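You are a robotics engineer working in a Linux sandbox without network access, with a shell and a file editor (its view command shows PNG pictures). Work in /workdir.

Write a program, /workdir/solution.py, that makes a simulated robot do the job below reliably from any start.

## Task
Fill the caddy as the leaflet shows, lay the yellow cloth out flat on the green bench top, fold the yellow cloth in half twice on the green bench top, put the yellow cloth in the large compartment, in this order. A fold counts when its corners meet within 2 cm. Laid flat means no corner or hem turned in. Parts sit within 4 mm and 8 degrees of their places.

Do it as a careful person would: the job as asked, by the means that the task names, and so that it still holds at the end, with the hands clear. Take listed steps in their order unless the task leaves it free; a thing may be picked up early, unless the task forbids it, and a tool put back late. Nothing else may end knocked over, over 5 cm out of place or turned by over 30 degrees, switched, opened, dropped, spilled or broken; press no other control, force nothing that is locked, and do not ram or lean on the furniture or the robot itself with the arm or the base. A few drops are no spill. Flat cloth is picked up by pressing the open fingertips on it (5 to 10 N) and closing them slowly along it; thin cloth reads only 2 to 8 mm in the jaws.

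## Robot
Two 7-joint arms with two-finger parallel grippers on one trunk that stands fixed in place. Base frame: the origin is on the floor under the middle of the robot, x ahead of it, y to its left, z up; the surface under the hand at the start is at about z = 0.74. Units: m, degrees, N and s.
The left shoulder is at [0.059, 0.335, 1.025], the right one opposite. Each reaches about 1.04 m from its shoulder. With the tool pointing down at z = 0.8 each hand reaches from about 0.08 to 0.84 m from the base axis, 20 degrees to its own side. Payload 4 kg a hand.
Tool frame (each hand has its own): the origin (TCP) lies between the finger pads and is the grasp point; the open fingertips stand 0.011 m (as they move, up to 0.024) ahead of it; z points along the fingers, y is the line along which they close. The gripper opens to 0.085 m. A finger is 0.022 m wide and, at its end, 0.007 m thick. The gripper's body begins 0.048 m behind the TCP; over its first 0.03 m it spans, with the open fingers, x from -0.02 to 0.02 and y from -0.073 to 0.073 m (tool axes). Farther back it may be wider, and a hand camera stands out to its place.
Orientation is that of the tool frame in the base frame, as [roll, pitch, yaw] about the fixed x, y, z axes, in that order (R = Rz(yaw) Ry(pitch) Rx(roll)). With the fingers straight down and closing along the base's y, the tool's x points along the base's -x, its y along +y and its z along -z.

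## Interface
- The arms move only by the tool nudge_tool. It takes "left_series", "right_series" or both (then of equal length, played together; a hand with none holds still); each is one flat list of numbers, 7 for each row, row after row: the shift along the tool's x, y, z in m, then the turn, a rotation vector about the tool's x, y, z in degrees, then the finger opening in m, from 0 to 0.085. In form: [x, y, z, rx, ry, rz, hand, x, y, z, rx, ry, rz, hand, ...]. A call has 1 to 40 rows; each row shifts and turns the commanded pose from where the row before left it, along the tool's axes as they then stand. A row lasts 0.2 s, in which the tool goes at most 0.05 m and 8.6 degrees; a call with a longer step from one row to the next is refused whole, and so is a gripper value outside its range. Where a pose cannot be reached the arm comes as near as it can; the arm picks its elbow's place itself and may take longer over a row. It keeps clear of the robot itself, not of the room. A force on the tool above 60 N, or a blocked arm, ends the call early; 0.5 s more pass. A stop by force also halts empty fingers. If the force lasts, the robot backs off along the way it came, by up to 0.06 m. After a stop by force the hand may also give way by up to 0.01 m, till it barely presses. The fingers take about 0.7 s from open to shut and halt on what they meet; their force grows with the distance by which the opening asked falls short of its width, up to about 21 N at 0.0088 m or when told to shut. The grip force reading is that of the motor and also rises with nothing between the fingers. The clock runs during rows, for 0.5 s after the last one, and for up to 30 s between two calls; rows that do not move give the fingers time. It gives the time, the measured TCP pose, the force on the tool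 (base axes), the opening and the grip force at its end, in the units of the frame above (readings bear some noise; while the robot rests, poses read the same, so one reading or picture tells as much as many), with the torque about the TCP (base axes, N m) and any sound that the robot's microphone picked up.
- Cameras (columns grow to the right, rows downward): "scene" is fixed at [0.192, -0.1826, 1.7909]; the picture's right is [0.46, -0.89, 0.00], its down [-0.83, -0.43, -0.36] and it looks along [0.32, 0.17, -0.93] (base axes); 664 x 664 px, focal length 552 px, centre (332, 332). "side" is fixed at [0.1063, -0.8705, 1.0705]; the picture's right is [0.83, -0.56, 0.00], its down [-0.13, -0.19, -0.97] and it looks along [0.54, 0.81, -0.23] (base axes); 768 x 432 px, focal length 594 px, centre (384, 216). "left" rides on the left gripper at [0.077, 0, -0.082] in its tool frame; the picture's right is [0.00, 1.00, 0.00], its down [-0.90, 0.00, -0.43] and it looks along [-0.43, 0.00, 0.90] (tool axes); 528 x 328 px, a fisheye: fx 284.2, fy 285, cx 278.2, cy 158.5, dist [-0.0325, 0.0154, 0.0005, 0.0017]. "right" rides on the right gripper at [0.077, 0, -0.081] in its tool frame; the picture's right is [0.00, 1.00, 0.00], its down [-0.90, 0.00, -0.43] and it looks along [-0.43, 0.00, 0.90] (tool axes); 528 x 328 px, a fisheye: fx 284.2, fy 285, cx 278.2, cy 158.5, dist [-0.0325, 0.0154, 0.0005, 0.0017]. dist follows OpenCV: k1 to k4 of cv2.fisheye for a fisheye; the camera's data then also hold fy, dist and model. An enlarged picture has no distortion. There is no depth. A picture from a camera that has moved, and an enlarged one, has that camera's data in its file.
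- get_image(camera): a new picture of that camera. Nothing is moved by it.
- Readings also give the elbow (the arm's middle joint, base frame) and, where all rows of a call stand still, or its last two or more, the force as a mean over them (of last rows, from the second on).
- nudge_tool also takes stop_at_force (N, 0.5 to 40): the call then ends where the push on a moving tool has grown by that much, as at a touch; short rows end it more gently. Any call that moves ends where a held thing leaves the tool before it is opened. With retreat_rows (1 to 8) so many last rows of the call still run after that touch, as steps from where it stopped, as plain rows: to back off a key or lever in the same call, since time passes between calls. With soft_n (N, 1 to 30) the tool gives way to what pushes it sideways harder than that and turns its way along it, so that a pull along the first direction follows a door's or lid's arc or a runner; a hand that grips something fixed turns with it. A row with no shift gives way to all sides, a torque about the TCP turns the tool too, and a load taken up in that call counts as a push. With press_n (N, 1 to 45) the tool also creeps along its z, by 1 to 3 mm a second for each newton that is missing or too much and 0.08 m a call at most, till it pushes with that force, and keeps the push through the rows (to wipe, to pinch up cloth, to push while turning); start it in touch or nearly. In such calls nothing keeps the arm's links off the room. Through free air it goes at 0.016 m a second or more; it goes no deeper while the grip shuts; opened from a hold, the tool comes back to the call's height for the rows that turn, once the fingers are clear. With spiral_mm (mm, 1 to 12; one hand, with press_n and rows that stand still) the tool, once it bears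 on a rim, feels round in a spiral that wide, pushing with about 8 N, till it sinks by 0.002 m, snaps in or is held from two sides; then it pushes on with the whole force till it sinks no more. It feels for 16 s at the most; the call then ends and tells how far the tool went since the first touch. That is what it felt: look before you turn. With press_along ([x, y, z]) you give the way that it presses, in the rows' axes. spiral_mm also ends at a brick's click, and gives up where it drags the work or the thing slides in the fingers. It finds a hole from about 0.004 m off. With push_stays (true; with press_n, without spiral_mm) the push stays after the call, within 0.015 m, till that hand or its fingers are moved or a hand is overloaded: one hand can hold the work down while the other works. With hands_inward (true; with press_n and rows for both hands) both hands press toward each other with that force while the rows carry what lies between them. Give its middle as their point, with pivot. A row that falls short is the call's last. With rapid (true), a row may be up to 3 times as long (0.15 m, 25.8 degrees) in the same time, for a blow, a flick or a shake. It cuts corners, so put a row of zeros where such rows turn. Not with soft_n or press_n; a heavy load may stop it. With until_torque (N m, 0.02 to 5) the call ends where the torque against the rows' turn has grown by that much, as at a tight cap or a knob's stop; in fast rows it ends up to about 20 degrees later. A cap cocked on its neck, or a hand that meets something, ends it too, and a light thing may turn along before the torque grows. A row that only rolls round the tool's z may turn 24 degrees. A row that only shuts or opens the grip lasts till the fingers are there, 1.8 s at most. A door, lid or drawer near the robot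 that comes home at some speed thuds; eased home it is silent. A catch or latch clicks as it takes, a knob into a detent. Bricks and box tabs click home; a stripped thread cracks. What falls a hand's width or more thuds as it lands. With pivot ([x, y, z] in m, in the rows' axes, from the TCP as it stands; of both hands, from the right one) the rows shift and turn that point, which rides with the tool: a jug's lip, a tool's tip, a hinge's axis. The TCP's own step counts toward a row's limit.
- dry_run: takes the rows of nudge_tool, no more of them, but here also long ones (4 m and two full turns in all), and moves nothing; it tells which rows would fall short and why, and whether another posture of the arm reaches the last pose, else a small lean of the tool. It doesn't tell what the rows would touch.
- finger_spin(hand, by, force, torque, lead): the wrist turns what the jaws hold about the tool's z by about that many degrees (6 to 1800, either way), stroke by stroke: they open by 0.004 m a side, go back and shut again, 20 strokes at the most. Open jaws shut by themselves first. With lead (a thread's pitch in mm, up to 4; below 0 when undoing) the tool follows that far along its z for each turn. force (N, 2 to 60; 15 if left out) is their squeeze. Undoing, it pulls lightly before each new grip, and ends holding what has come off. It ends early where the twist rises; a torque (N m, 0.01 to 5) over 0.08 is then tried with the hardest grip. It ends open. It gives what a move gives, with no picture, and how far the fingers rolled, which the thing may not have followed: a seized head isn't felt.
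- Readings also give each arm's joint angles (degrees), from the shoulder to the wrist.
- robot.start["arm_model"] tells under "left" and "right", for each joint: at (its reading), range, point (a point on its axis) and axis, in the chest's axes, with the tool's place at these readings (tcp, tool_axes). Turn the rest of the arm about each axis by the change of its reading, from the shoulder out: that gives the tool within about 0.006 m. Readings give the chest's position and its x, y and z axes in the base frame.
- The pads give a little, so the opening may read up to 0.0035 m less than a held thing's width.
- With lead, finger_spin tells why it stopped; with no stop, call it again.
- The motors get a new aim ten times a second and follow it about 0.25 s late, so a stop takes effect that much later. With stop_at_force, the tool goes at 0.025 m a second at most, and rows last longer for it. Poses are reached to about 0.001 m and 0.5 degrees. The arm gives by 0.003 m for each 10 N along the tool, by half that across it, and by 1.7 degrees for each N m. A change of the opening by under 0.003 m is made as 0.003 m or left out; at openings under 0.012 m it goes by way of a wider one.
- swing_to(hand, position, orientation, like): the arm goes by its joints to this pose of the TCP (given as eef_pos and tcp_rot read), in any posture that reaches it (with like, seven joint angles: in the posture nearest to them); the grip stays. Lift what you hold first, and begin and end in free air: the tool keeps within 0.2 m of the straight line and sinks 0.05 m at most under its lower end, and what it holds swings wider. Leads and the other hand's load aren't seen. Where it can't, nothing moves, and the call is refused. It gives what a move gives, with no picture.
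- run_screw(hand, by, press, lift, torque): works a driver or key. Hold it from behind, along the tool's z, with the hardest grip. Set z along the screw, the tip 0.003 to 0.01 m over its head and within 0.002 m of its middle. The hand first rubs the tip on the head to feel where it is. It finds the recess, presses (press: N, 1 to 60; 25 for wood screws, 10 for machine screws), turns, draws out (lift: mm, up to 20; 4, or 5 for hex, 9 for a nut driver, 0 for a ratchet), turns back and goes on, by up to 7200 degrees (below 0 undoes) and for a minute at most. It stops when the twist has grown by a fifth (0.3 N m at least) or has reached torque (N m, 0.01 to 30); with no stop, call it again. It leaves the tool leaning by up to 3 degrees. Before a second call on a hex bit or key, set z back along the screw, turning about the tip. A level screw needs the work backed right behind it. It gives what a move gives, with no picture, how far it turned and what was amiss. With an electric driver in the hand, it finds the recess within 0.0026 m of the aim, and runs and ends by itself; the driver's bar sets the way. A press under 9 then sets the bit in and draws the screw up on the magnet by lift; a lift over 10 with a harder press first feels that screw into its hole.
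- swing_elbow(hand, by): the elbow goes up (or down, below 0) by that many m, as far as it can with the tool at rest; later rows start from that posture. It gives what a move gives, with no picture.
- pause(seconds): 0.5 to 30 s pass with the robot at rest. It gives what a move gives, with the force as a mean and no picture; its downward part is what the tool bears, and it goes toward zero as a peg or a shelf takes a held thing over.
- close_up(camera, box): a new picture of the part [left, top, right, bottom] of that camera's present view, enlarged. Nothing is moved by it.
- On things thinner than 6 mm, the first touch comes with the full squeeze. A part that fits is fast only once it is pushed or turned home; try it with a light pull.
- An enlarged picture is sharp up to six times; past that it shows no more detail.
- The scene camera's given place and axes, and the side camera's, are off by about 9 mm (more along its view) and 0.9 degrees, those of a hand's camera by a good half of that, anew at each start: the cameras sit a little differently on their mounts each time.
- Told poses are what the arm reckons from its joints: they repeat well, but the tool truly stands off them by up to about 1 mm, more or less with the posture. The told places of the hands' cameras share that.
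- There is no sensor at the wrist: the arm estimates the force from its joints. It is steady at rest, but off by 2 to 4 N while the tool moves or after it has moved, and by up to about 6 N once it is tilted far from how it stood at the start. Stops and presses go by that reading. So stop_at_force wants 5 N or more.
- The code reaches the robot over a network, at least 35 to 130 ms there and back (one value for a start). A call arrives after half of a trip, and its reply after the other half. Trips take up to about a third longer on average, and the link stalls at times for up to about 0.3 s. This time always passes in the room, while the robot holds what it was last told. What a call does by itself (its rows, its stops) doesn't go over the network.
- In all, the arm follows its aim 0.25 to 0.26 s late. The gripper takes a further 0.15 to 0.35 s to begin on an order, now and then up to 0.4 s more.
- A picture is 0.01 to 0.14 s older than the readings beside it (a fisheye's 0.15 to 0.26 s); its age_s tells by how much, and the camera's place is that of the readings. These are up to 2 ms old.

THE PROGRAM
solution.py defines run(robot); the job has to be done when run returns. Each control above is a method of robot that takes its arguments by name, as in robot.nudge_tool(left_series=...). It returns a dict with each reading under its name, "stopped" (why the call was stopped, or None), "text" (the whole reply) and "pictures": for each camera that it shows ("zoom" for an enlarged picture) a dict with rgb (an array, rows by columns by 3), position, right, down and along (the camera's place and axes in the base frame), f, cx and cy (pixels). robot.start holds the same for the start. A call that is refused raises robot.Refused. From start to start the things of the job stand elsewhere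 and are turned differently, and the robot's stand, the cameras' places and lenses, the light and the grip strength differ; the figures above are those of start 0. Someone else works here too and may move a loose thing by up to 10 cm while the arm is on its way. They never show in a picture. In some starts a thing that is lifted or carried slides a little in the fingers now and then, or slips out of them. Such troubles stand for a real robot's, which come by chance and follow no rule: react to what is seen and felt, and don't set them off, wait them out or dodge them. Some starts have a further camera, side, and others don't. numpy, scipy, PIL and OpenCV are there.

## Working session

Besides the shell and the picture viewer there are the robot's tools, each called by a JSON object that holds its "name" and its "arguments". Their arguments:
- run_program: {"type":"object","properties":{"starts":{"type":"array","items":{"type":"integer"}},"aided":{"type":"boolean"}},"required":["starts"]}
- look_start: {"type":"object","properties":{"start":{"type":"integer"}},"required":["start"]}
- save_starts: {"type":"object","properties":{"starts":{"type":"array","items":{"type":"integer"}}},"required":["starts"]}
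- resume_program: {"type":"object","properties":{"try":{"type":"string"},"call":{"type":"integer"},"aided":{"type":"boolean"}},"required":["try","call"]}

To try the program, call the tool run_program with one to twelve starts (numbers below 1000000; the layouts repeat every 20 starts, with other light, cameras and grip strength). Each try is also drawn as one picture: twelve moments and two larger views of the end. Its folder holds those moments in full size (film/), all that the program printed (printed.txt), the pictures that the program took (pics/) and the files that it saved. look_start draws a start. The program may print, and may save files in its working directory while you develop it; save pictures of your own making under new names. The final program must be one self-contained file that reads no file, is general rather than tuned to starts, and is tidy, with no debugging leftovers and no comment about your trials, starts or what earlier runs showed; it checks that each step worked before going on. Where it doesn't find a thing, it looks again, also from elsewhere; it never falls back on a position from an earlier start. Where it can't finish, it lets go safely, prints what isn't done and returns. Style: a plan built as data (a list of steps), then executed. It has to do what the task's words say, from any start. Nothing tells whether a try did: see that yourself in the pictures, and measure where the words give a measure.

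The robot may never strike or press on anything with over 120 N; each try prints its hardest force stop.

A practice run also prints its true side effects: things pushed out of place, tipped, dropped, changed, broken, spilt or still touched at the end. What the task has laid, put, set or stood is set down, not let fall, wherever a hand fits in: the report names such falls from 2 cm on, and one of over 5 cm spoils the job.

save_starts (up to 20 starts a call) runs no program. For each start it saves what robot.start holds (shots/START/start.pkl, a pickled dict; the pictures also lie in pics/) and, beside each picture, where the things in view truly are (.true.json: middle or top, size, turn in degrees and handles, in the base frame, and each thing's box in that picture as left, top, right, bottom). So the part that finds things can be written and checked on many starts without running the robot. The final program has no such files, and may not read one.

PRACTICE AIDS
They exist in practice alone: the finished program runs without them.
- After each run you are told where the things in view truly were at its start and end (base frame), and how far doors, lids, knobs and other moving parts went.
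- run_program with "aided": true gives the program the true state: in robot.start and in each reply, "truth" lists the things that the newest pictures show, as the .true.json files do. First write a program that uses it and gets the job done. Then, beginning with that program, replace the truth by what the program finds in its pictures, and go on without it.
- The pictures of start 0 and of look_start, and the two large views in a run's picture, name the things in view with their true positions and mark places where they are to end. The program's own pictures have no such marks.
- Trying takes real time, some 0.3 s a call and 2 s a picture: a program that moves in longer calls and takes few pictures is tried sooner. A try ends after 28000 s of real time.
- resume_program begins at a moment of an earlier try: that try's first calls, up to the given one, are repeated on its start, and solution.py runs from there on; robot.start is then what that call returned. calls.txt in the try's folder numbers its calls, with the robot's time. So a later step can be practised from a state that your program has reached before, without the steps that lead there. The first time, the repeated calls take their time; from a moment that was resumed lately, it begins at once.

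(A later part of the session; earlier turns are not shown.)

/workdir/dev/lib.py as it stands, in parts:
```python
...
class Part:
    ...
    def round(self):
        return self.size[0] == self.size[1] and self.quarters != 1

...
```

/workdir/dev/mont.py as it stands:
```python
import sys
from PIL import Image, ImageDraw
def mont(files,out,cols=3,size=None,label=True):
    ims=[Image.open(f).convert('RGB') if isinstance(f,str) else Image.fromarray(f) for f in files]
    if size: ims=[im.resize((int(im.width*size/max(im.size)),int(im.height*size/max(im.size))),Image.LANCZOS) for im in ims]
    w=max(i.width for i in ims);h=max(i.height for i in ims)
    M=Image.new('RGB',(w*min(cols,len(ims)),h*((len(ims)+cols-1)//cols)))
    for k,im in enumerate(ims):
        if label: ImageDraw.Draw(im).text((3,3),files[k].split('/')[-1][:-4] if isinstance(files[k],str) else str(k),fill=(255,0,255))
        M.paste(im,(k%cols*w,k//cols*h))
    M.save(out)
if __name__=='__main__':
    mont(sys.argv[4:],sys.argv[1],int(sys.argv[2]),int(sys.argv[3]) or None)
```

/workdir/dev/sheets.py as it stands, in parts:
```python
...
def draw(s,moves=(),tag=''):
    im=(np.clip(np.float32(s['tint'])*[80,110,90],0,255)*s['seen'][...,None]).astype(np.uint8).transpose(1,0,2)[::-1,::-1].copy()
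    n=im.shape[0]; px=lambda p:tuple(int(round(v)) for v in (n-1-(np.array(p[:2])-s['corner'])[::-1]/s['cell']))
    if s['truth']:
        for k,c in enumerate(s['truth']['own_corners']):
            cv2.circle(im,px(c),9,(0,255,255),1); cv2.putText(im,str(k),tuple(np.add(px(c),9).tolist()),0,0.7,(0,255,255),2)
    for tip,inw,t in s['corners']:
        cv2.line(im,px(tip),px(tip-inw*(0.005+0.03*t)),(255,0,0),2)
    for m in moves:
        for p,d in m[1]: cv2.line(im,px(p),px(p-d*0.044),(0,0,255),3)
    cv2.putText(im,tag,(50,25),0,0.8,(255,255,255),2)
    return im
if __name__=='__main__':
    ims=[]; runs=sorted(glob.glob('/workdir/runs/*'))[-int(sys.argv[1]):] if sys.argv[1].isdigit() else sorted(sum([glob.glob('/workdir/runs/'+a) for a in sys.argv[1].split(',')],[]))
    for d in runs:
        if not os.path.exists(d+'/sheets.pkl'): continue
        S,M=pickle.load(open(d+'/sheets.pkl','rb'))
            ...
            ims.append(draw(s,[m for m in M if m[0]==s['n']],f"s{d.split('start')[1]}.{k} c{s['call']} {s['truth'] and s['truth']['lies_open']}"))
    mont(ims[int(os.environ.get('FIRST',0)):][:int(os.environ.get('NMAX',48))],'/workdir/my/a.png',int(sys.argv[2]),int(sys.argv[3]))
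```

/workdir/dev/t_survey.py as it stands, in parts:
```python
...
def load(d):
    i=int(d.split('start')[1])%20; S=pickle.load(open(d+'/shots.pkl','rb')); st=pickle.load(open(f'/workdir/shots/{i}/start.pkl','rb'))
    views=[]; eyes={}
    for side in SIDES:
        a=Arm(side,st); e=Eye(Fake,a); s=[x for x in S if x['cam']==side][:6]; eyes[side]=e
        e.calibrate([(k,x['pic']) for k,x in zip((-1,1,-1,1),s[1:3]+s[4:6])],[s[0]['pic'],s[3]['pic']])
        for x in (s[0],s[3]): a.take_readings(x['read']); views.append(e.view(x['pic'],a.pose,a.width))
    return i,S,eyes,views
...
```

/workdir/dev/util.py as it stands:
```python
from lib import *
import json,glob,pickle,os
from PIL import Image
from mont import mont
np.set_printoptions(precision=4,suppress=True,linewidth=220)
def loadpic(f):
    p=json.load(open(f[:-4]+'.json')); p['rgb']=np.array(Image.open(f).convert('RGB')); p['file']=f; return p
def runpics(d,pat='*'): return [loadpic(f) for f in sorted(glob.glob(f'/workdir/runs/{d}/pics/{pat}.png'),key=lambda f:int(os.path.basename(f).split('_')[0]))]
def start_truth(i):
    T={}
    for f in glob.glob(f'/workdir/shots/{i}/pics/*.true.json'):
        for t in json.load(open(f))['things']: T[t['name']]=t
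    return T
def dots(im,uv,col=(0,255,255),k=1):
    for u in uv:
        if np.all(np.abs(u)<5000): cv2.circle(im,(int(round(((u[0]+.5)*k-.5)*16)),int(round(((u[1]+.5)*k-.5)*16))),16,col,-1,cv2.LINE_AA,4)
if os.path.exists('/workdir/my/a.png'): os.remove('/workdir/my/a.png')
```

```bash
cd /workdir/dev; python3 summ.py '120*' 60 | grep -v "^$" | sed -E 's/<REC[^>]*>//g; s/<MISHAP the fingers did not get hold of it>/<miss>/g' | cut -c1-2500
```

```text
== 120_start112 1504s 
  LAY@182/352s [0: 0.22] toss w0.0 <miss> [1: 0.24] toss w2.8 [2: 0.4] pair w2.4/1.8 [3: 0.89] pair w2.1/2.4 [4: 1.0 lack16 min273/394 h12] wipe [5: 1.0 lack3 min285/408 h15] 
  F1@253/569s trail1.0 w2.4/2.4 [6: 301x150 gaps[6, 7] h9] 
  F2@270/622s trail2 w2.1 [7: 235x175 max164 [120, 164, 59, 85, 132, 109] h35] <SPOILT it does not lie as it should> 
  LAY@286/673s [8: 0.37] pair w2.1/1.8 [9: 0.66] pair w2.1/2.8 [10: 0.8] pair w2.1/2.1 [11: 0.99 lack25 min257/376 h18] wipe [12: 1.0 lack7 min281/401 h14] wipe [13: 1.01 lack3 min284/406 h15] 
  F1@359/904s trail-1.0 w2.4/2.4 [14: 301x151 gaps[8, 17] h18] 
  F2@378/967s trail2 w2.4 [15: 159x150 max99 [99, 68, 19, 31, 48, 82] h42] <SPOILT it does not lie as it should> 
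  LAY@393/1008s [16: 0.23] toss w2.4 [17: 0.46] pair w3.2/2.1 [18: 0.76] pair-hem w2.1/2.1 [19: 0.7] pair w2.8/3.2 [20: 0.96 lack23 min244/356 h21] wipe [21: 0.97 lack28 min260/356 h21] wipe [22: 0.94 lack21 min262/384 h17] pair w1.8/1.8 [23: 0.99 lack14 min280/394 h10] pair w2.1/2.4 [24: 1.0 lack21 min265/368 h15] wipe [25: 1.0 lack7 min281/401 h18] 
  F1@525/1444s trail1.0 w2.4/2.4 
   !    if LAST['clock']>CAP: raise RuntimeError('time cap') 
   !RuntimeError: time cap
== 120_start113 743s <! 59 nudge_tool stopped in row 17 (right hand): the held thi> <LOST 0.0> <MISHAP cream brush it slipped out of the fingers>     <MISHAP cream brush it is not where it was>   
  LAY@206/388s [0: 0.22] toss w1.6 [1: 0.45] toss w0.0 <miss> [2: 0.44] toss w9.2 [3: 0.48] pair w2.0/1.6 [4: 0.99 lack9 min278/396 h18] wipe [5: 1.0 lack7 min279/402 h18] 
  F1@272/583s trail-1.0 w2.3/2.3 [6: 300x148 gaps[7, 10] h13] 
  F2@290/641s trail2 w2.9 [7: 155x152 max17 [17, 7, 3, 8, 10, 10] h25] 
  STOW@305/693s w3.6 [8: 161x156 max18 [18, 7, 5, 6, 11, 12] h29] <DONE>
== 120_start114 1508s 
  LAY@152/295s [0: 0.24] toss w2.3 [1: 0.71] pair w2.0/2.3 [2: 0.76] pair w1.6/2.3 [3: 0.93 lack57 min197/266 h23] pair w2.3/1.6 [4: 0.96 lack43 min235/273 h13] pair w1.6/2.3 [5: 0.94 lack47 min200/279 h24] pair w2.3/2.0 [6: 0.98 lack34 min237/347 h14] wipe <! 260 nudge_tool stopped in row 2 (left hand): the held thin> [7: 0.99 lack19 min269/385 h28] wipe [8: 1.0 lack13 min275/393 h27] wipe [9: 1.0 lack13 min274/393 h27] pair w2.0/2.0 [10: 0.99 lack17 min275/390 h16] wipe [11: 1.01 lack4 min288/410 h9] 
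  F1@306/800s trail-1.0 w2.3/2.3 [12: 302x153 gaps[3, 10] h13] 
  F2@324/858s trail2 w2.3 [13: 155x154 max31 [4, 14, 31, 22, 11, 19] h22] 
  STOW@340/905s w2.9 [14: 166x157 max44 [9, 14, 28, 44, 16, 38] h35] <SPOILT it does not lie within the compartment> 
  LAY@357/952s [15: 0.29] fetch w4.3 [16: 0.16] toss w0.0 <miss> [17: 0.15] toss w2.9 [18: 0.17] toss w0.0 <miss> [19: 0.16] toss w2.0 [20: 0.24] toss w0.0 <miss> [21: 0.24] toss w0.0 <miss> [22: 0.24] toss w0.0 <miss> [23: 0.24] toss w0.0 <miss> [24: 0.24] toss w0.0 <miss> [25: 0.25] toss w0.0 <miss> [26: 0.25] toss w0.0 <! 495 nudge_tool stopped in row 1 (left hand): the held thin> <miss> [27: 0.24] toss w1.6 [28: 0.42] pair-hem w2.9/3.2 [29: 0.46] pair same w1.6/1.6 
   !    if LAST['clock']>CAP: raise RuntimeError('time cap') 
   !RuntimeError: time cap
== 120_start115 1500s 
  LAY@166/313s [0: 0.21] toss w2.4 [1: 0.27] toss w2.4 [2: 0.49] pair same w2.4/1.7 <MISHAP a move was refused (it found no way there; nothing mo> [3: 0.84] pair w2.7/2.0 [4: 0.82] pair-hem w1.7/3.1 [5: 0.73] pair w2.4/2.0 [6: 0.98 lack24 min265/371 h18] wipe [7: 1.0 lack6 min283/404 h14] 
  F1@273/673s trail-1.0 w2.4/2.4 [8: 303x151 gaps[3, 15] h15] 
  F2@290/725s trail2 w2.4 [9: 164x162 max54 [36, 20, 22, 36, 54, 12] h26] <SPOILT it does not lie as it should> 
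  LAY@304/769s [10: 0.27] toss w2.4 [11: 0.34] pair w2.0/2.7 [12: 0.59] pair w2.4/2.0 [13: 0.73] pair w2.4/2.0 [14: 0.94 lack43 min211/307 h21] pair w1.7/1.7 [15: 0.98 lack37 min245/338 h14] wipe <MISHAP the right hand did not get to [ 0.448 -0.004  0.825]> [16: 0.98 lack37 min245/338 h14] pair w2.0/2.0 [17: 0.98 lack16 min273/369 h31] wipe [18: 1.0 lack7 min282/399 h20] 
  F1@421/1160s trail-1.0 w2.4/2.4 [19: 300x149 gaps[3, 14] h13] 
  F2@439/1220s trail2 w4.1 [20: 158x156 max22 [20, 4, 18, 18, 22, 19] h20] <SPOILT it does not lie as it should> 
  LAY@454/1268s [21: 0.27] toss w2.0 [22: 0.39] pair w2.4/2.7 [23: 0.57] pair w2.4/2.0 [24: 0.97 lack34 min251/336 h16] wipe <! 509 nudge_tool stopped in row 2 (right hand): the held thi> [25: 0.93 lack27 min241/356 h13] pair w2.0/2.0 
   !    if LAST['clock']>CAP: raise RuntimeError('time cap') 
   !RuntimeError: time cap
== 120_start116 1501s <MISHAP cream brush it is not where it was>   
  LAY@176/339s [0: 0.23] toss w2.4 [1: 0.5] toss w1.7 [2: 0.39] toss w1.7 [3: 0.45] pair-hem w2.9/2.9 [4: 0.33] pair w7.9/2.9 [5: 0.49] toss w1.9 [6: 0.37] pair w2.9/1.7 [7: 0.5] pair-hem w2.4/5.5 [8: 0.42] pair w2.4/1.9 [9: 0.82] pair w1.7/3.6 [10: 0.96 lack28 min256/338 h16] wipe [11: 0.98 lack23 min257/348 h15] wipe [12: 0.98 lack22 min257/349 h16] pair w2.4/2.4 [13: 0.9] wipe [14: 0.53] pair w1.7/0.0 <miss> [15: 0.55] toss w2.9 [16: 0.56] toss w2.9 [17: 0.67] pair-hem w1.9/1.9 [18: 0.83] pair w2.4/1.9 [19: 0.78] pair w1.9/1.9 [20: 0.82] pair w2.9/1.7 [21: 0.88] wipe [22: 0.89] pair w2.4/1.7 [23: 0.97 lack28 min272/363 h12] wipe [24: 0.95 lack14 min269/391 h12] wipe <! 520 nudge_tool stopped in row 2 (left hand): the held thin> [25: 0.96 lack18 min271/387 h12] pair-hem 
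   !    if LAST['clock']>CAP: raise RuntimeError('time cap') 
   !RuntimeError: time cap
== 120_start117 755s 
  LAY@154/280s [0: 0.23] toss w2.3 [1: 0.42] pair w2.3/2.3 [2: 0.61] pair w2.3/0.3 <miss> [3: 0.59] pair w2.0/11.2 [4: 0.93 lack49 min201/332 h29] pair w1.7/1.7 [5: 0.98 lack13 min270/388 h14] wipe [6: 1.0 lack9 min282/400 h12] wipe [7: 1.0 lack5 min282/401 h12] 
  F1@253/601s trail-1.0 w2.3/2.3 [8: 302x151 gaps[3, 12] h13] 
  F2@270/659s trail2 w2.3 [9: 155x149 max26 [5, 6, 26, 25, 3, 21] h25] 
  STOW@285/698s w2.0 [10: 166x150 max44 [9, 13, 27, 44, 20, 35] h36] <DONE>
== 120_start118 979s <MISHAP black brush it is not where it was>   
  LAY@155/277s [0: 0.15] toss w0.0 <miss> [1: 0.17] toss w1.9 [2: 0.45] pair-hem w1.6/1.9 <! 191 nudge_tool stopped in row 11 (left hand): the held thi> <MISHAP it slipped out of the fingers> [3: 0.25] toss w3.2 [4: 0.32] toss w1.9 [5: 0.34] pair w2.6/3.2 [6: 0.43] pair w2.9/1.9 [7: 0.48] pair w1.6/2.6 [8: 0.99 lack15 min268/369 h10] wipe [9: 1.0 lack12 min279/391 h17] wipe [10: 1.0 lack9 min278/391 h17] wipe [11: 1.0 lack10 min278/392 h17] pair w1.9/1.6 [12: 0.97 lack12 min275/396 h12] wipe [13: 1.0 lack7 min285/405 h8] 
  F1@332/834s trail-1.0 w2.6/2.6 [14: 302x151 gaps[6, 15] h15] 
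  F2@349/888s trail2 w2.6 [15: 152x152 max14 [9, 5, 4, 14, 11, 7] h25] 
  STOW@363/932s w2.6 [16: 163x153 max22 [6, 13, 4, 22, 18, 17] h37] <DONE>
== 120_start119 512s <! 134 nudge_tool stopped in row 11 (right hand): the held th> <LOST 0.0> <MISHAP red tin it slipped out of the fingers>    <MISHAP red tin the fingers did not get hold of it>    <MISHAP red tin the fingers did not get hold of it>    <MISHAP red tin the fingers did not get hold of it>    <MISHAP red tin the fingers did not get hold of it>    <MISHAP red tin the fingers did not get hold of it>    <MISHAP red tin the fingers did not get hold of it>    <MISHAP red tin the fingers did not get hold of it>    <MISHAP red tin the fingers did not get hold of it>    <MISHAP red tin the fingers did not get hold of it>    <MISHAP red tin the fingers did not get hold of it>    <MISHAP red tin the fingers did not get hold of it>    <MISHAP red tin the fingers did not get hold of it>    <MISHAP red tin the fingers did not get hold of it> <TROUBLE the red tin does not get into its place>
== 120_start120 1200s 
  LAY@163/294s [0: 0.19] toss w2.8 [1: 0.32] toss w3.2 [2: 0.46] pair w2.4/2.0 [3: 0.98 lack16 min268/376 h25] wipe [4: 0.99 lack8 min286/408 h12] wipe [5: 0.99 lack8 min286/408 h12] pair w2.0/2.0 [6: 1.0 lack10 min279/393 h11] wipe <! 250 nudge_tool stopped in row 2 (right hand): the held thi> [7: 1.0 lack7 min283/397 h11] 
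  F1@255/563s trail-1.0 w2.4/2.4 [8: 299x149 gaps[9, 17] h11] 
  F2@273/626s trail2 w2.8 [9: 159x155 max27 [14, 10, 16, 27, 22, 16] h26] <SPOILT it does not lie as it should> 
  LAY@288/679s [10: 0.26] toss w2.0 [11: 0.47] pair w2.0/2.0 [12: 0.98 lack14 min278/392 h14] wipe [13: 0.99 lack8 min282/403 h13] wipe <! 336 nudge_tool stopped in row 2 (left hand): the held thin> [14: 0.98 lack13 min285/404 h8] pair w1.6/2.0 [15: 0.98 lack22 min263/379 h16] wipe [16: 1.0 lack7 min280/396 h17] wipe [17: 0.99 lack7 min281/399 h13] pair w2.4/2.0 [18: 0.98 lack25 min270/380 h15] wipe [19: 0.99 lack8 min283/399 h13] wipe [20: 0.99 lack7 min283/399 h13] 
  F1@408/1038s trail-1.0 w2.4/2.4 [21: 303x149 gaps[7, 11] h23] 
  F2@427/1103s trail2 w4.4 [22: 155x152 max18 [18, 11, 5, 15, 12, 11] h24] 
  STOW@441/1147s w4.4 [23: 157x154 max16 [11, 15, 4, 8, 9, 16] h29] <DONE>
== 120_start121 1501s <MISHAP cream brush it is not where it was>   
  LAY@173/324s [0: 0.17] toss w1.6 [1: 0.46] pair w1.6/2.0 [2: 0.96 lack51 min231/310 h14] pair w1.6/2.3 [3: 0.98 lack38 min232/309 h16] wipe <! 234 nudge_tool stopped in row 2 (left hand): the held thin> [4: 0.91 lack36 min223/328 h18] pair w2.0/2.0 [5: 0.97 lack40 min224/329 h19] pair w2.3/0.0 <miss> [6: 0.96 lack39 min224/318 h19] wipe [7: 0.99 lack17 min248/373 h19] wipe [8: 0.99 lack21 min255/384 h33] wipe [9: 1.0 lack10 min260/388 h32] wipe [10: 0.99 lack18 min269/387 h32] pair w1.6/2.0 [11: 0.98 lack26 min253/336 h12] wipe <! 327 nudge_tool stopped in row 4 (left hand): the held thin> [12: 0.59] pair w2.3/0.0 <miss> [13: 0.6] toss w1.6 [14: 0.42] pair-hem same w3.6/1.6 [15: 0.41] toss w7.9 <! 384 nudge_tool stopped in row 22 (left hand): the held thi> <MISHAP it slipped out of the fingers> [16: 0.2] toss w0.0 <miss> [17: 0.17] toss w0.0 <miss> [18: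 0.14] toss w2.0 [19: 0.4] pair w2.3/2.0 [20: 0.51] pair w2.3/2.0 [21: 0.88] wipe <! 467 nudge_tool stopped in row 2 (right hand): the held thi> [22: 0.96 lack21 min259/357 h29] wipe <! 477 nudge_tool stopped in row 2 (left hand): the held thin> [23: 0.94 lack16 min269/382 h27] pair w1.6/2.3 [24: 0.98 lack19 min267/360 h13] wipe [25: 0.99 lack16 min271/376 h17] wipe [26: 0.99 lack15 min271/379 h17] wipe [27: 0.98 lack17 min269/376 h17] pair w1.6/1.6 <! 538 nudge_tool stopped in row 8 (right hand): the held thi> <MISHAP it slipped out of the fingers> 
   !    if LAST['clock']>CAP: raise RuntimeError('time cap') 
   !RuntimeError: time cap
== 120_start122 1502s <MISHAP red tin it is not where it was>   
  LAY@176/337s [0: 0.21] toss w2.3 [1: 0.46] toss w2.9 [2: 0.35] pair w1.6/3.2 [3: 0.74] pair same w2.3/1.6 [4: 1.0 lack14 min274/393 h15] wipe [5: 1.0 lack7 min286/402 h11] wipe [6: 1.0 lack5 min288/404 h10] 
  F1@261/614s trail-1.0 w2.3/2.3 <! 271 nudge_tool stopped in row 21 (left hand): the arm was > <STOPPED stopped in row 21 (left hand): the arm was blocked (> <MISHAP fold the cloth in half the hands did not get through > [7: 310x112 gaps[9, 34] h34] <SPOILT it does not lie as it should> 
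  LAY@282/683s [8: 0.34] pair-hem w2.3/4.0 [9: 0.35] pair w1.3/2.3 <! 309 nudge_tool stopped in row 19 (left hand): the held thi> <MISHAP it slipped out of the fingers> [10: 0.22] toss w0.0 <miss> [11: 0.25] toss w2.9 [12: 0.39] pair w2.9/2.9 [13: 0.89] wipe [14: 0.91 lack19 min255/387 h20] wipe [15: 0.93 lack20 min258/395 h23] wipe [16: 0.91 lack32 min258/385 h26] pair w2.0/2.3 [17: 0.98 lack19 min265/377 h15] wipe [18: 0.54] pair w2.0/1.6 [19: 0.99 lack8 min282/403 h13] wipe [20: 1.0 lack5 min286/408 h10] 
  F1@445/1206s trail-1.0 w4.9/2.3 <MISHAP fold the cloth in half the fingers did not get hold o> [21: 300x268 gaps[259, 259] h16] <SPOILT it does not lie as it should> 
  LAY@460/1251s [22: 0.9] wipe [23: 0.93 lack18 min265/390 h17] wipe [24: 0.93 lack20 min265/390 h17] pair w2.3/2.0 [25: 0.99 lack14 min266/382 h12] wipe [26: 1.0 lack9 min273/397 h15] wipe [27: 1.0 lack6 min279/399 h15] 
  F1@517/1434s trail-1.0 w2.3/5.6 <MISHAP fold the cloth in half the fingers did not get hold o> [28: 300x267 gaps[247, 256] h24] <SPOILT it does not lie as it should> 
  LAY@532/1487s [29: 0.89] pair 
   !    if LAST['clock']>CAP: raise RuntimeError('time cap') 
   !RuntimeError: time cap
== 120_start123 663s 
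  LAY@146/264s [0: 0.21] toss w2.3 [1: 0.41] pair w2.3/0.0 <miss> [2: 0.41] pair w2.3/2.9 [3: 0.72] pair w2.3/1.7 [4: 0.99 lack19 min272/387 h17] wipe [5: 1.0 lack6 min283/401 h15] 
  F1@221/502s trail-1.0 w2.3/2.3 [6: 301x151 gaps[5, 22] h20] 
  F2@239/560s trail2 w2.3 [7: 158x152 max20 [14, 7, 17, 7, 20, 13] h23] 
  STOW@254/609s w2.9 [8: 159x157 max14 [4, 9, 14, 12, 11, 13] h26] <DONE>
```

```bash
cd /workdir/dev; cat sheets.py | head -40; cat > gal2.py <<'E'
"""gal2.py run:idx,idx ... : charts with true corners"""
import sys,pickle,glob,numpy as np,cv2
from mont import mont
def draw(d,i,R=None,px=1.6):
    S,M=pickle.load(open(glob.glob('/workdir/runs/'+d+'*')[0]+'/sheets.pkl','rb')); s=S[i]
    im=np.clip(np.float32(s['tint'])*np.array([75,100,80]),0,255).astype(np.uint8)
    c=(s['line'].min(0)+s['line'].max(0))/2; R=R or (s['line'].max(0)-s['line'].min(0)).max()/2+0.015
    k=440/(2*R); A=np.array([[s['cell']*k,0,(s['corner'][0]-c[0]+R)*k],[0,-s['cell']*k,(c[1]+R-s['corner'][1])*k]])
    im=cv2.warpAffine(im,A,(440,440),flags=cv2.INTER_CUBIC); im=np.clip((im.astype(float)-60)*1.5+40,0,255).astype(np.uint8)
    P=lambda p:(int((p[0]-c[0]+R)*k),int((c[1]+R-p[1])*k))
    if s['truth']:
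        for j,p in enumerate(s['truth']['own_corners']):
            col=[(255,0,0),(0,0,255),(255,255,255),(0,0,0)][j]; cv2.circle(im,P(p),3,col,-1); cv2.putText(im,'%d:%d'%(j,round((p[2]-.74)*1000)),(5+60*j,435),0,0.5,col,1)
    for n,nips,xy,yaw in M:
        nxt=S[i+1]['n'] if i+1<len(S) else 1e9
        if s['n']<=n<nxt:
            for p,v in nips: cv2.arrowedLine(im,P(p-0.02*v),P(p+0.0*v),(255,0,255),1,tipLength=0.3)
    cv2.putText(im,'%s:%d'%(d[-3:],i),(200,14),0,0.5,(255,255,255),1)
    return im
if __name__=='__main__':
    ims=[draw(a.split(':')[0],int(i)) for a in sys.argv[2:] for i in a.split(':')[1].split(',')]
    mont(ims,'/workdir/my/a.png',int(sys.argv[1]),440)
E
python3 gal2.py 4 120_start113:5,6,7,8 120_start114:11,12,13,14 120_start117:7,8,9,10 120_start118:13,14,15,16
```

```text
"""sheets.py N cols size [first]: the charts of the newest N runs with true corners (cyan), found corners (red) and nips (blue)"""
from util import *
import sys
def draw(s,moves=(),tag=''):
    im=(np.clip(np.float32(s['tint'])*[80,110,90],0,255)*s['seen'][...,None]).astype(np.uint8).transpose(1,0,2)[::-1,::-1].copy()
    n=im.shape[0]; px=lambda p:tuple(int(round(v)) for v in (n-1-(np.array(p[:2])-s['corner'])[::-1]/s['cell']))
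    if s['truth']:
        for k,c in enumerate(s['truth']['own_corners']):
            cv2.circle(im,px(c),9,(0,255,255),1); cv2.putText(im,str(k),tuple(np.add(px(c),9).tolist()),0,0.7,(0,255,255),2)
    for tip,inw,t in s['corners']:
        cv2.line(im,px(tip),px(tip-inw*(0.005+0.03*t)),(255,0,0),2)
    for m in moves:
        for p,d in m[1]: cv2.line(im,px(p),px(p-d*0.044),(0,0,255),3)
    cv2.putText(im,tag,(50,25),0,0.8,(255,255,255),2)
    return im
if __name__=='__main__':
    ims=[]; runs=sorted(glob.glob('/workdir/runs/*'))[-int(sys.argv[1]):] if sys.argv[1].isdigit() else sorted(sum([glob.glob('/workdir/runs/'+a) for a in sys.argv[1].split(',')],[]))
    for d in runs:
        if not os.path.exists(d+'/sheets.pkl'): continue
        S,M=pickle.load(open(d+'/sheets.pkl','rb'))
        for k,s in list(enumerate(S))[:int(os.environ.get('KMAX',99))]:
            ims.append(draw(s,[m for m in M if m[0]==s['n']],f"s{d.split('start')[1]}.{k} c{s['call']} {s['truth'] and s['truth']['lies_open']}"))
    mont(ims[int(os.environ.get('FIRST',0)):][:int(os.environ.get('NMAX',48))],'/workdir/my/a.png',int(sys.argv[2]),int(sys.argv[3]))
```

View /workdir/my/a.png

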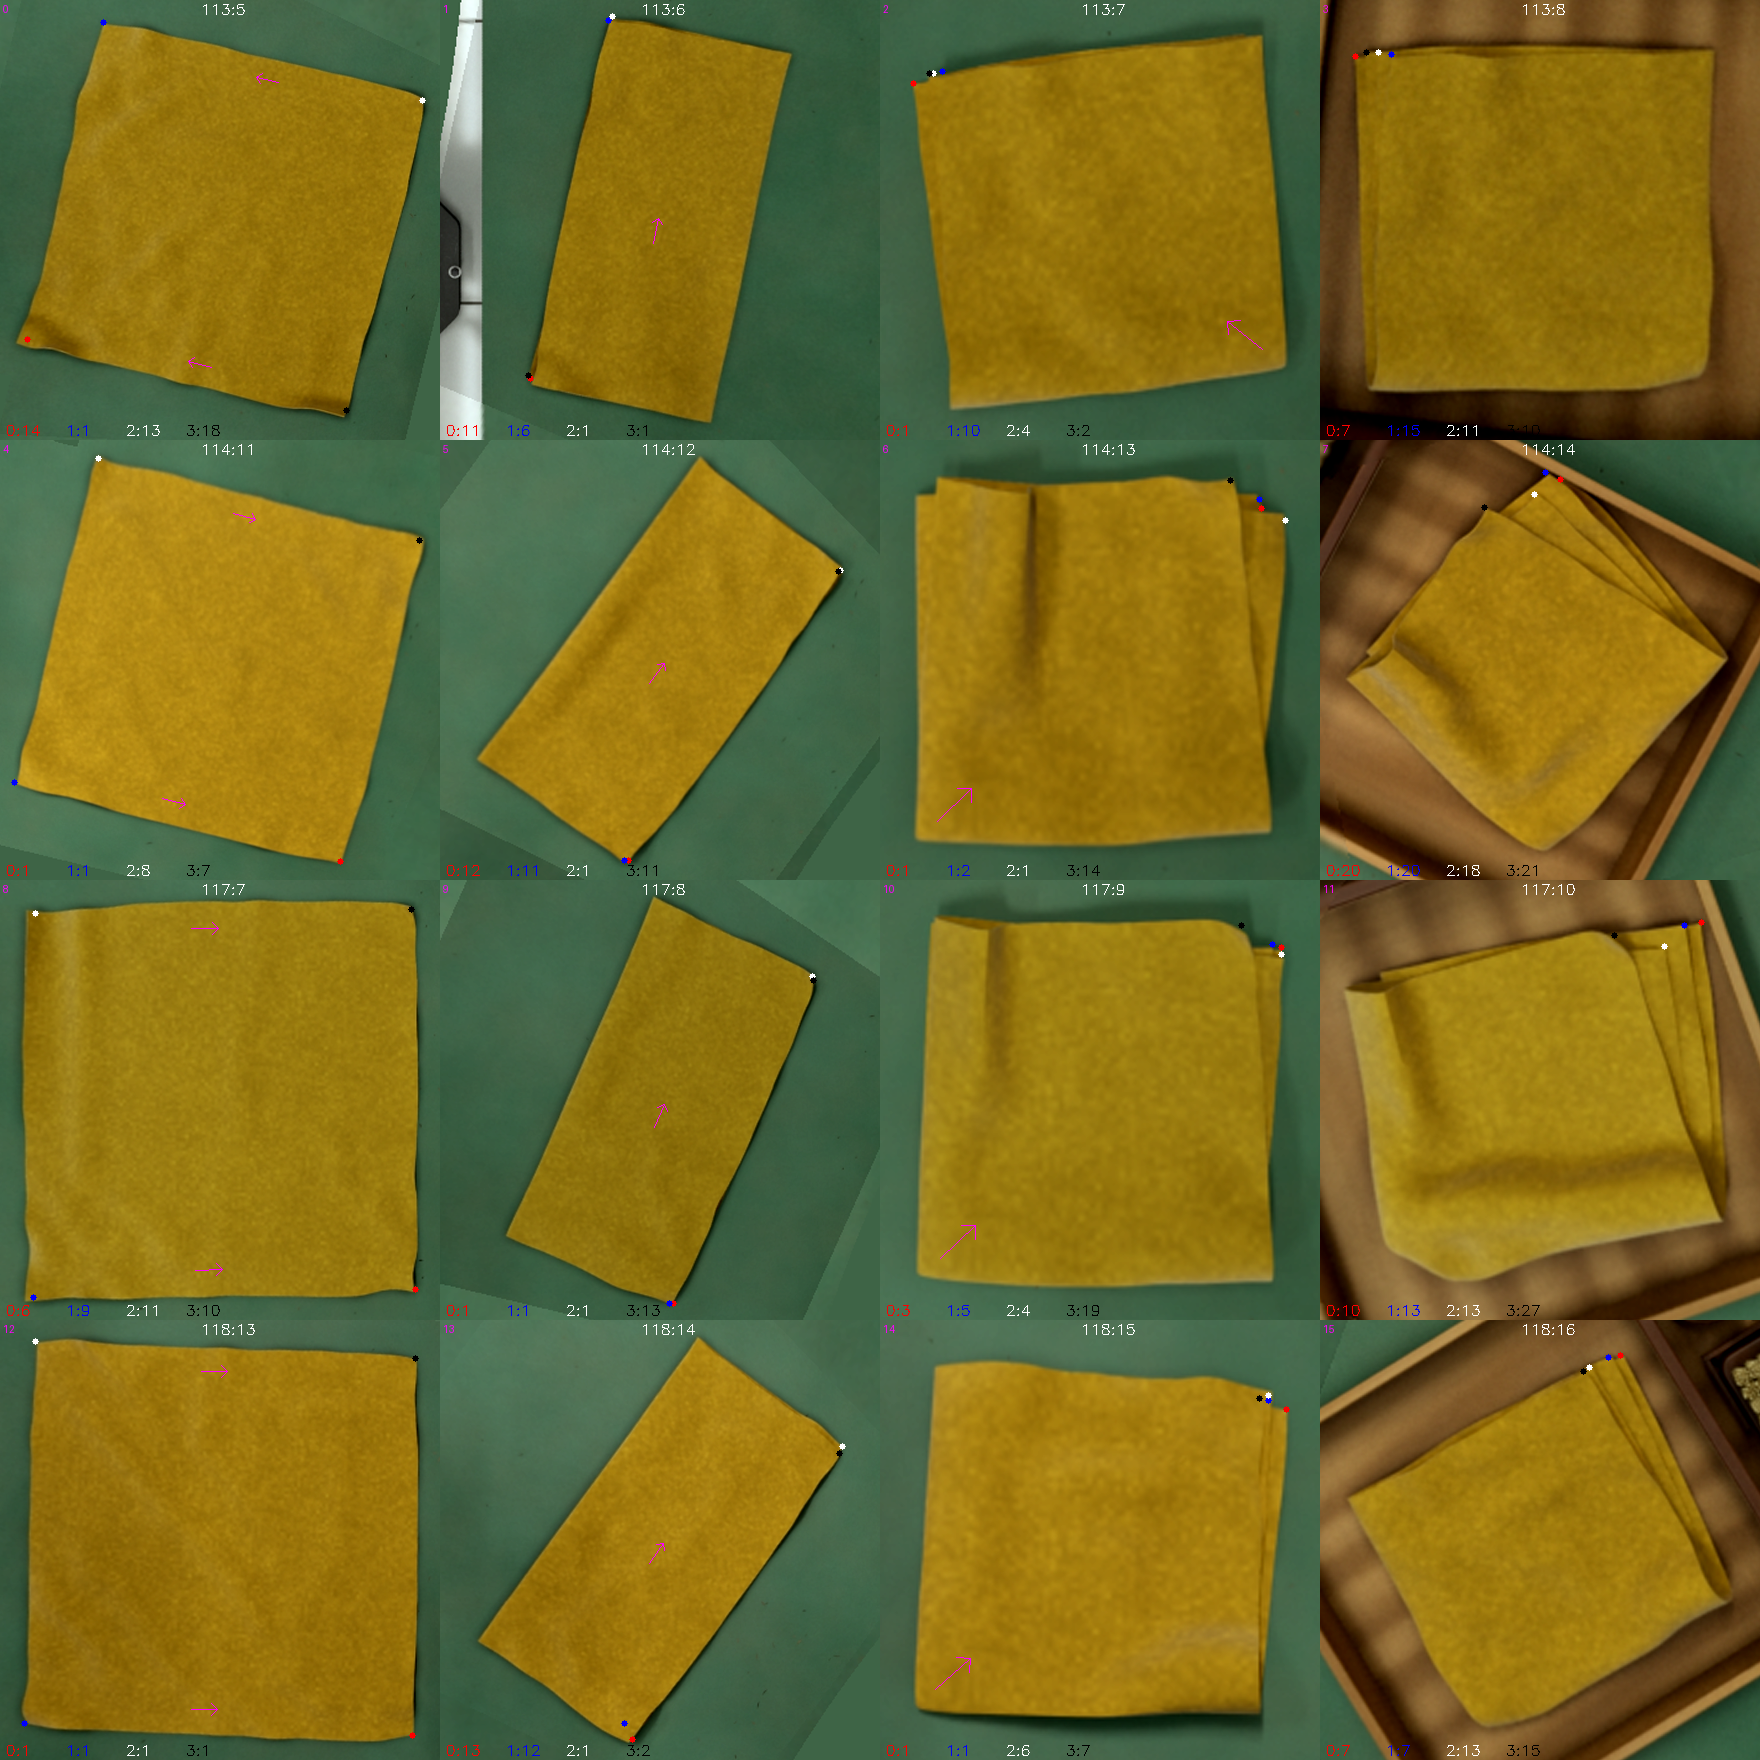

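```bash
cd /workdir/dev; for d in ../runs/120_*; do echo $d; grep -A4 "fold 2" $d/log.txt | grep -E "lifted|laid|move" | cut -c1-120; done; cat e31.py; ls cache | head -30; sed -n 1,60p e26.py
```

```text
../runs/120_start112
[622] move [('left', 1, 0, [0.593, 0.177])] 0.0 [0.5385 0.116 ] 90 face 1
[640]   lifted [0.0063] [0.0056] [0.0021]
[657]   laid [0.0021] [-0.  2. -0.]
[967] move [('left', 1, 0, [0.596, 0.176])] 0.0 [0.5385 0.116 ] 90 face 1
[981]   lifted [0.0024] [0.0024] [0.0024]
[998]   laid [0.0024] [-0.  3. -0.]
../runs/120_start113
[641] move [('left', 1, 0, [0.419, 0.153])] 0.0 [0.438 0.137] 90 face 1
[663]   lifted [0.0049] [0.0029] [0.0029]
[677]   laid [0.0029] [ 2. -0.  2.]
../runs/120_start114
[858] move [('left', 1, 0, [0.549, 0.106])] 0.0 [0.489 0.151] 90 face 1
[873]   lifted [0.0023] [0.0023] [0.0023]
[889]   laid [0.0023] [1. 1. 3.]
../runs/120_start115
[725] move [('left', 1, 0, [0.618, 0.04])] 0.0 [0.5385 0.1308] 90 face 1
[744]   lifted [0.0071] [0.0061] [0.0024]
[758]   laid [0.0024] [ 1.  1. -0.]
[1220] move [('left', 1, 0, [0.616, 0.04])] 0.0 [0.5385 0.1308] 90 face 1
[1238]   lifted [0.0061] [0.0054] [0.0041]
[1252]   laid [0.0041] [2. 1. 0.]
../runs/120_start116
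../runs/120_start117
[659] move [('left', 1, 0, [0.492, 0.323])] 0.0 [0.438 0.108] 90 face 1
[673]   lifted [0.0026] [0.0023] [0.0023]
[688]   laid [0.0026] [1. 4. 4.]
../runs/120_start118
[888] move [('left', 1, 0, [0.527, 0.194])] 0.0 [0.4473 0.1284] 90 face 1
[908]   lifted [0.0058] [0.0026] [0.0026]
[921]   laid [0.0026] [-0.  3. -0.]
../runs/120_start119
../runs/120_start120
[626] move [('left', 1, 0, [0.439, -0.014])] 0.0 [0.4875 0.089 ] 90 face 1
[648]   lifted [0.006] [0.0028] [0.0028]
[663]   laid [0.0028] [-2. -1.  2.]
[1103] move [('left', 1, 0, [0.442, -0.005])] 0.0 [0.4875 0.089 ] 90 face 1
[1122]   lifted [0.0044] [0.0044] [0.0044]
[1136]   laid [0.0044] [-2. -0.  2.]
../runs/120_start121
../runs/120_start122
../runs/120_start123
[560] move [('left', 1, 0, [0.419, 0.126])] 0.0 [0.465 0.111] 90 face 1
[583]   lifted [0.0023] [0.0023] [0.0023]
[599]   laid [0.0023] [-0.  2.  2.]
@exp
def run(robot):
    job=Job(robot); job.place=prep(robot,'46'); f=job.folder; f.closed=np.array([1.0,0]); f.where=Spot(np.array([0.44,0.016]),90.0)
    try:
        for step in PLAN[PLAN.index(LAY_FLAT)+2:]:
            log('STEP',step.name,robot.n); carry_out(job,step)
    finally: zs(robot,'FINAL')
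b0.pkl
b1.pkl
b10.pkl
b11.pkl
b12.pkl
b13.pkl
b14.pkl
b15.pkl
b16.pkl
b17.pkl
b18.pkl
b19.pkl
b2.pkl
b3.pkl
b4.pkl
b5.pkl
b6.pkl
b7.pkl
b8.pkl
b9.pkl
feat.pkl
pairs.npy
place_45.pkl
place_46.pkl
sh_065_start41.pkl
sh_065_start42.pkl
sh_065_start44.pkl
sh_065_start45.pkl
sh_065_start46.pkl
sh_065_start47.pkl
@dataclass(frozen=True)
class Comb(Lay):
    edge: float = 0.3
    @property
    def course(self):
        e=self.edge
        return [(e+0.04,0,self.hang+0.014,65,90),(e+0.04,0,0.07,65,90),(e-0.03,0,0.055,55,85),(e-0.14,0,0.03,10,45),(0,0,self.low,0,self.roll)]
@exp
def run(robot):
    place=prep(robot,'46'); rig=place.rig; F=Folder(place); k=variant(); b=place.bench
    kind,off,depth,span,still=[('four',0.002,0.04,0.05,1),('spine',0.002,0.028,0.042,0),('spine',0.002,0.03,0.044,1),('spine',0.002,0.048,0.06,1)][k]; log('variant',kind,off,depth,span,still)
    lay=Comb(hang=0.138,width=0.147,run=0.125,roll=38,low=0.016,edge=0.549-0.12)
    nip=Nip(np.array([0.4536,0.0199+off]),toward(90),span=0.042,still=0.0,press=11)
    move=Move((Hold(rig.left,nip,1,0),),0.0,lay,Spot(np.array([0.46,0.12]),90.))
    F.take(move); F.run(*move.rising()[1:],speed=0.15,still=2)
    F.lay(move); F.layers=4; sheet=F.see(); c=zs(robot,'seen',None); caddy=b.caddy; middle=caddy.place(COMPARTMENT[0])
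    if kind=='four':
        tips=sheet.spot.place(sheet.size*np.array([(-.5,-.5),(.5,-.5),(.5,.5),(-.5,.5)]))
        tip=tips[np.argmin(length(tips-c[:,:2].mean(0)))]; inward=unit(sheet.spot.xy-tip)
        apex=sheet.line[np.argmin(sheet.line@inward)]; log('tip',tip,'apex',apex,(apex-tip)@inward)
        tip=tip+inward*((apex-tip)@inward)
        S=Lay(hang=0.18,width=0.2,run=0.26,roll=13,low=0.013,floor=CADDY_FLOOR-BENCH,clear=0.07)
        lanes=[(cost,Spot(middle-0.085*toward(caddy.yaw+t),caddy.yaw+t)) for cost,t in ((0,135),(.5,-135))]
    else:
        inward=toward(90); tip=sheet.spot.xy+inward*np.quantile((sheet.line-sheet.spot.xy)@inward,0.08)
        S=STOW; lanes=[(0,Spot(middle-0.062*toward(caddy.yaw+90),caddy.yaw+90))]
    nip=Nip(tip+depth*inward,inward,span=span,still=still,wad=(0.0009,0.015),press=10)
    move=F.planner.move((nip,),0.0,S,lanes=lanes); h=move.holds[0]; log(h.arm.side,h.facing,h.pitch,move.lane.yaw)
    F.layers=0; F.take(move); zs(robot,'lifted','side'); F.run(*move.rising()[1:],speed=0.15,still=2); zs(robot,'hang','side')
    F.lay(move); F.where=Spot(middle,caddy.yaw); F.see(); zs(robot,'stowed',None)
```

```bash
cd /workdir/dev; python3 gal2.py 4 120_start112:6,7,14,15 120_start115:8,9,19,20 120_start120:8,9,21,22 120_start123:5,6,7,8
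```

```text
(no output)
```

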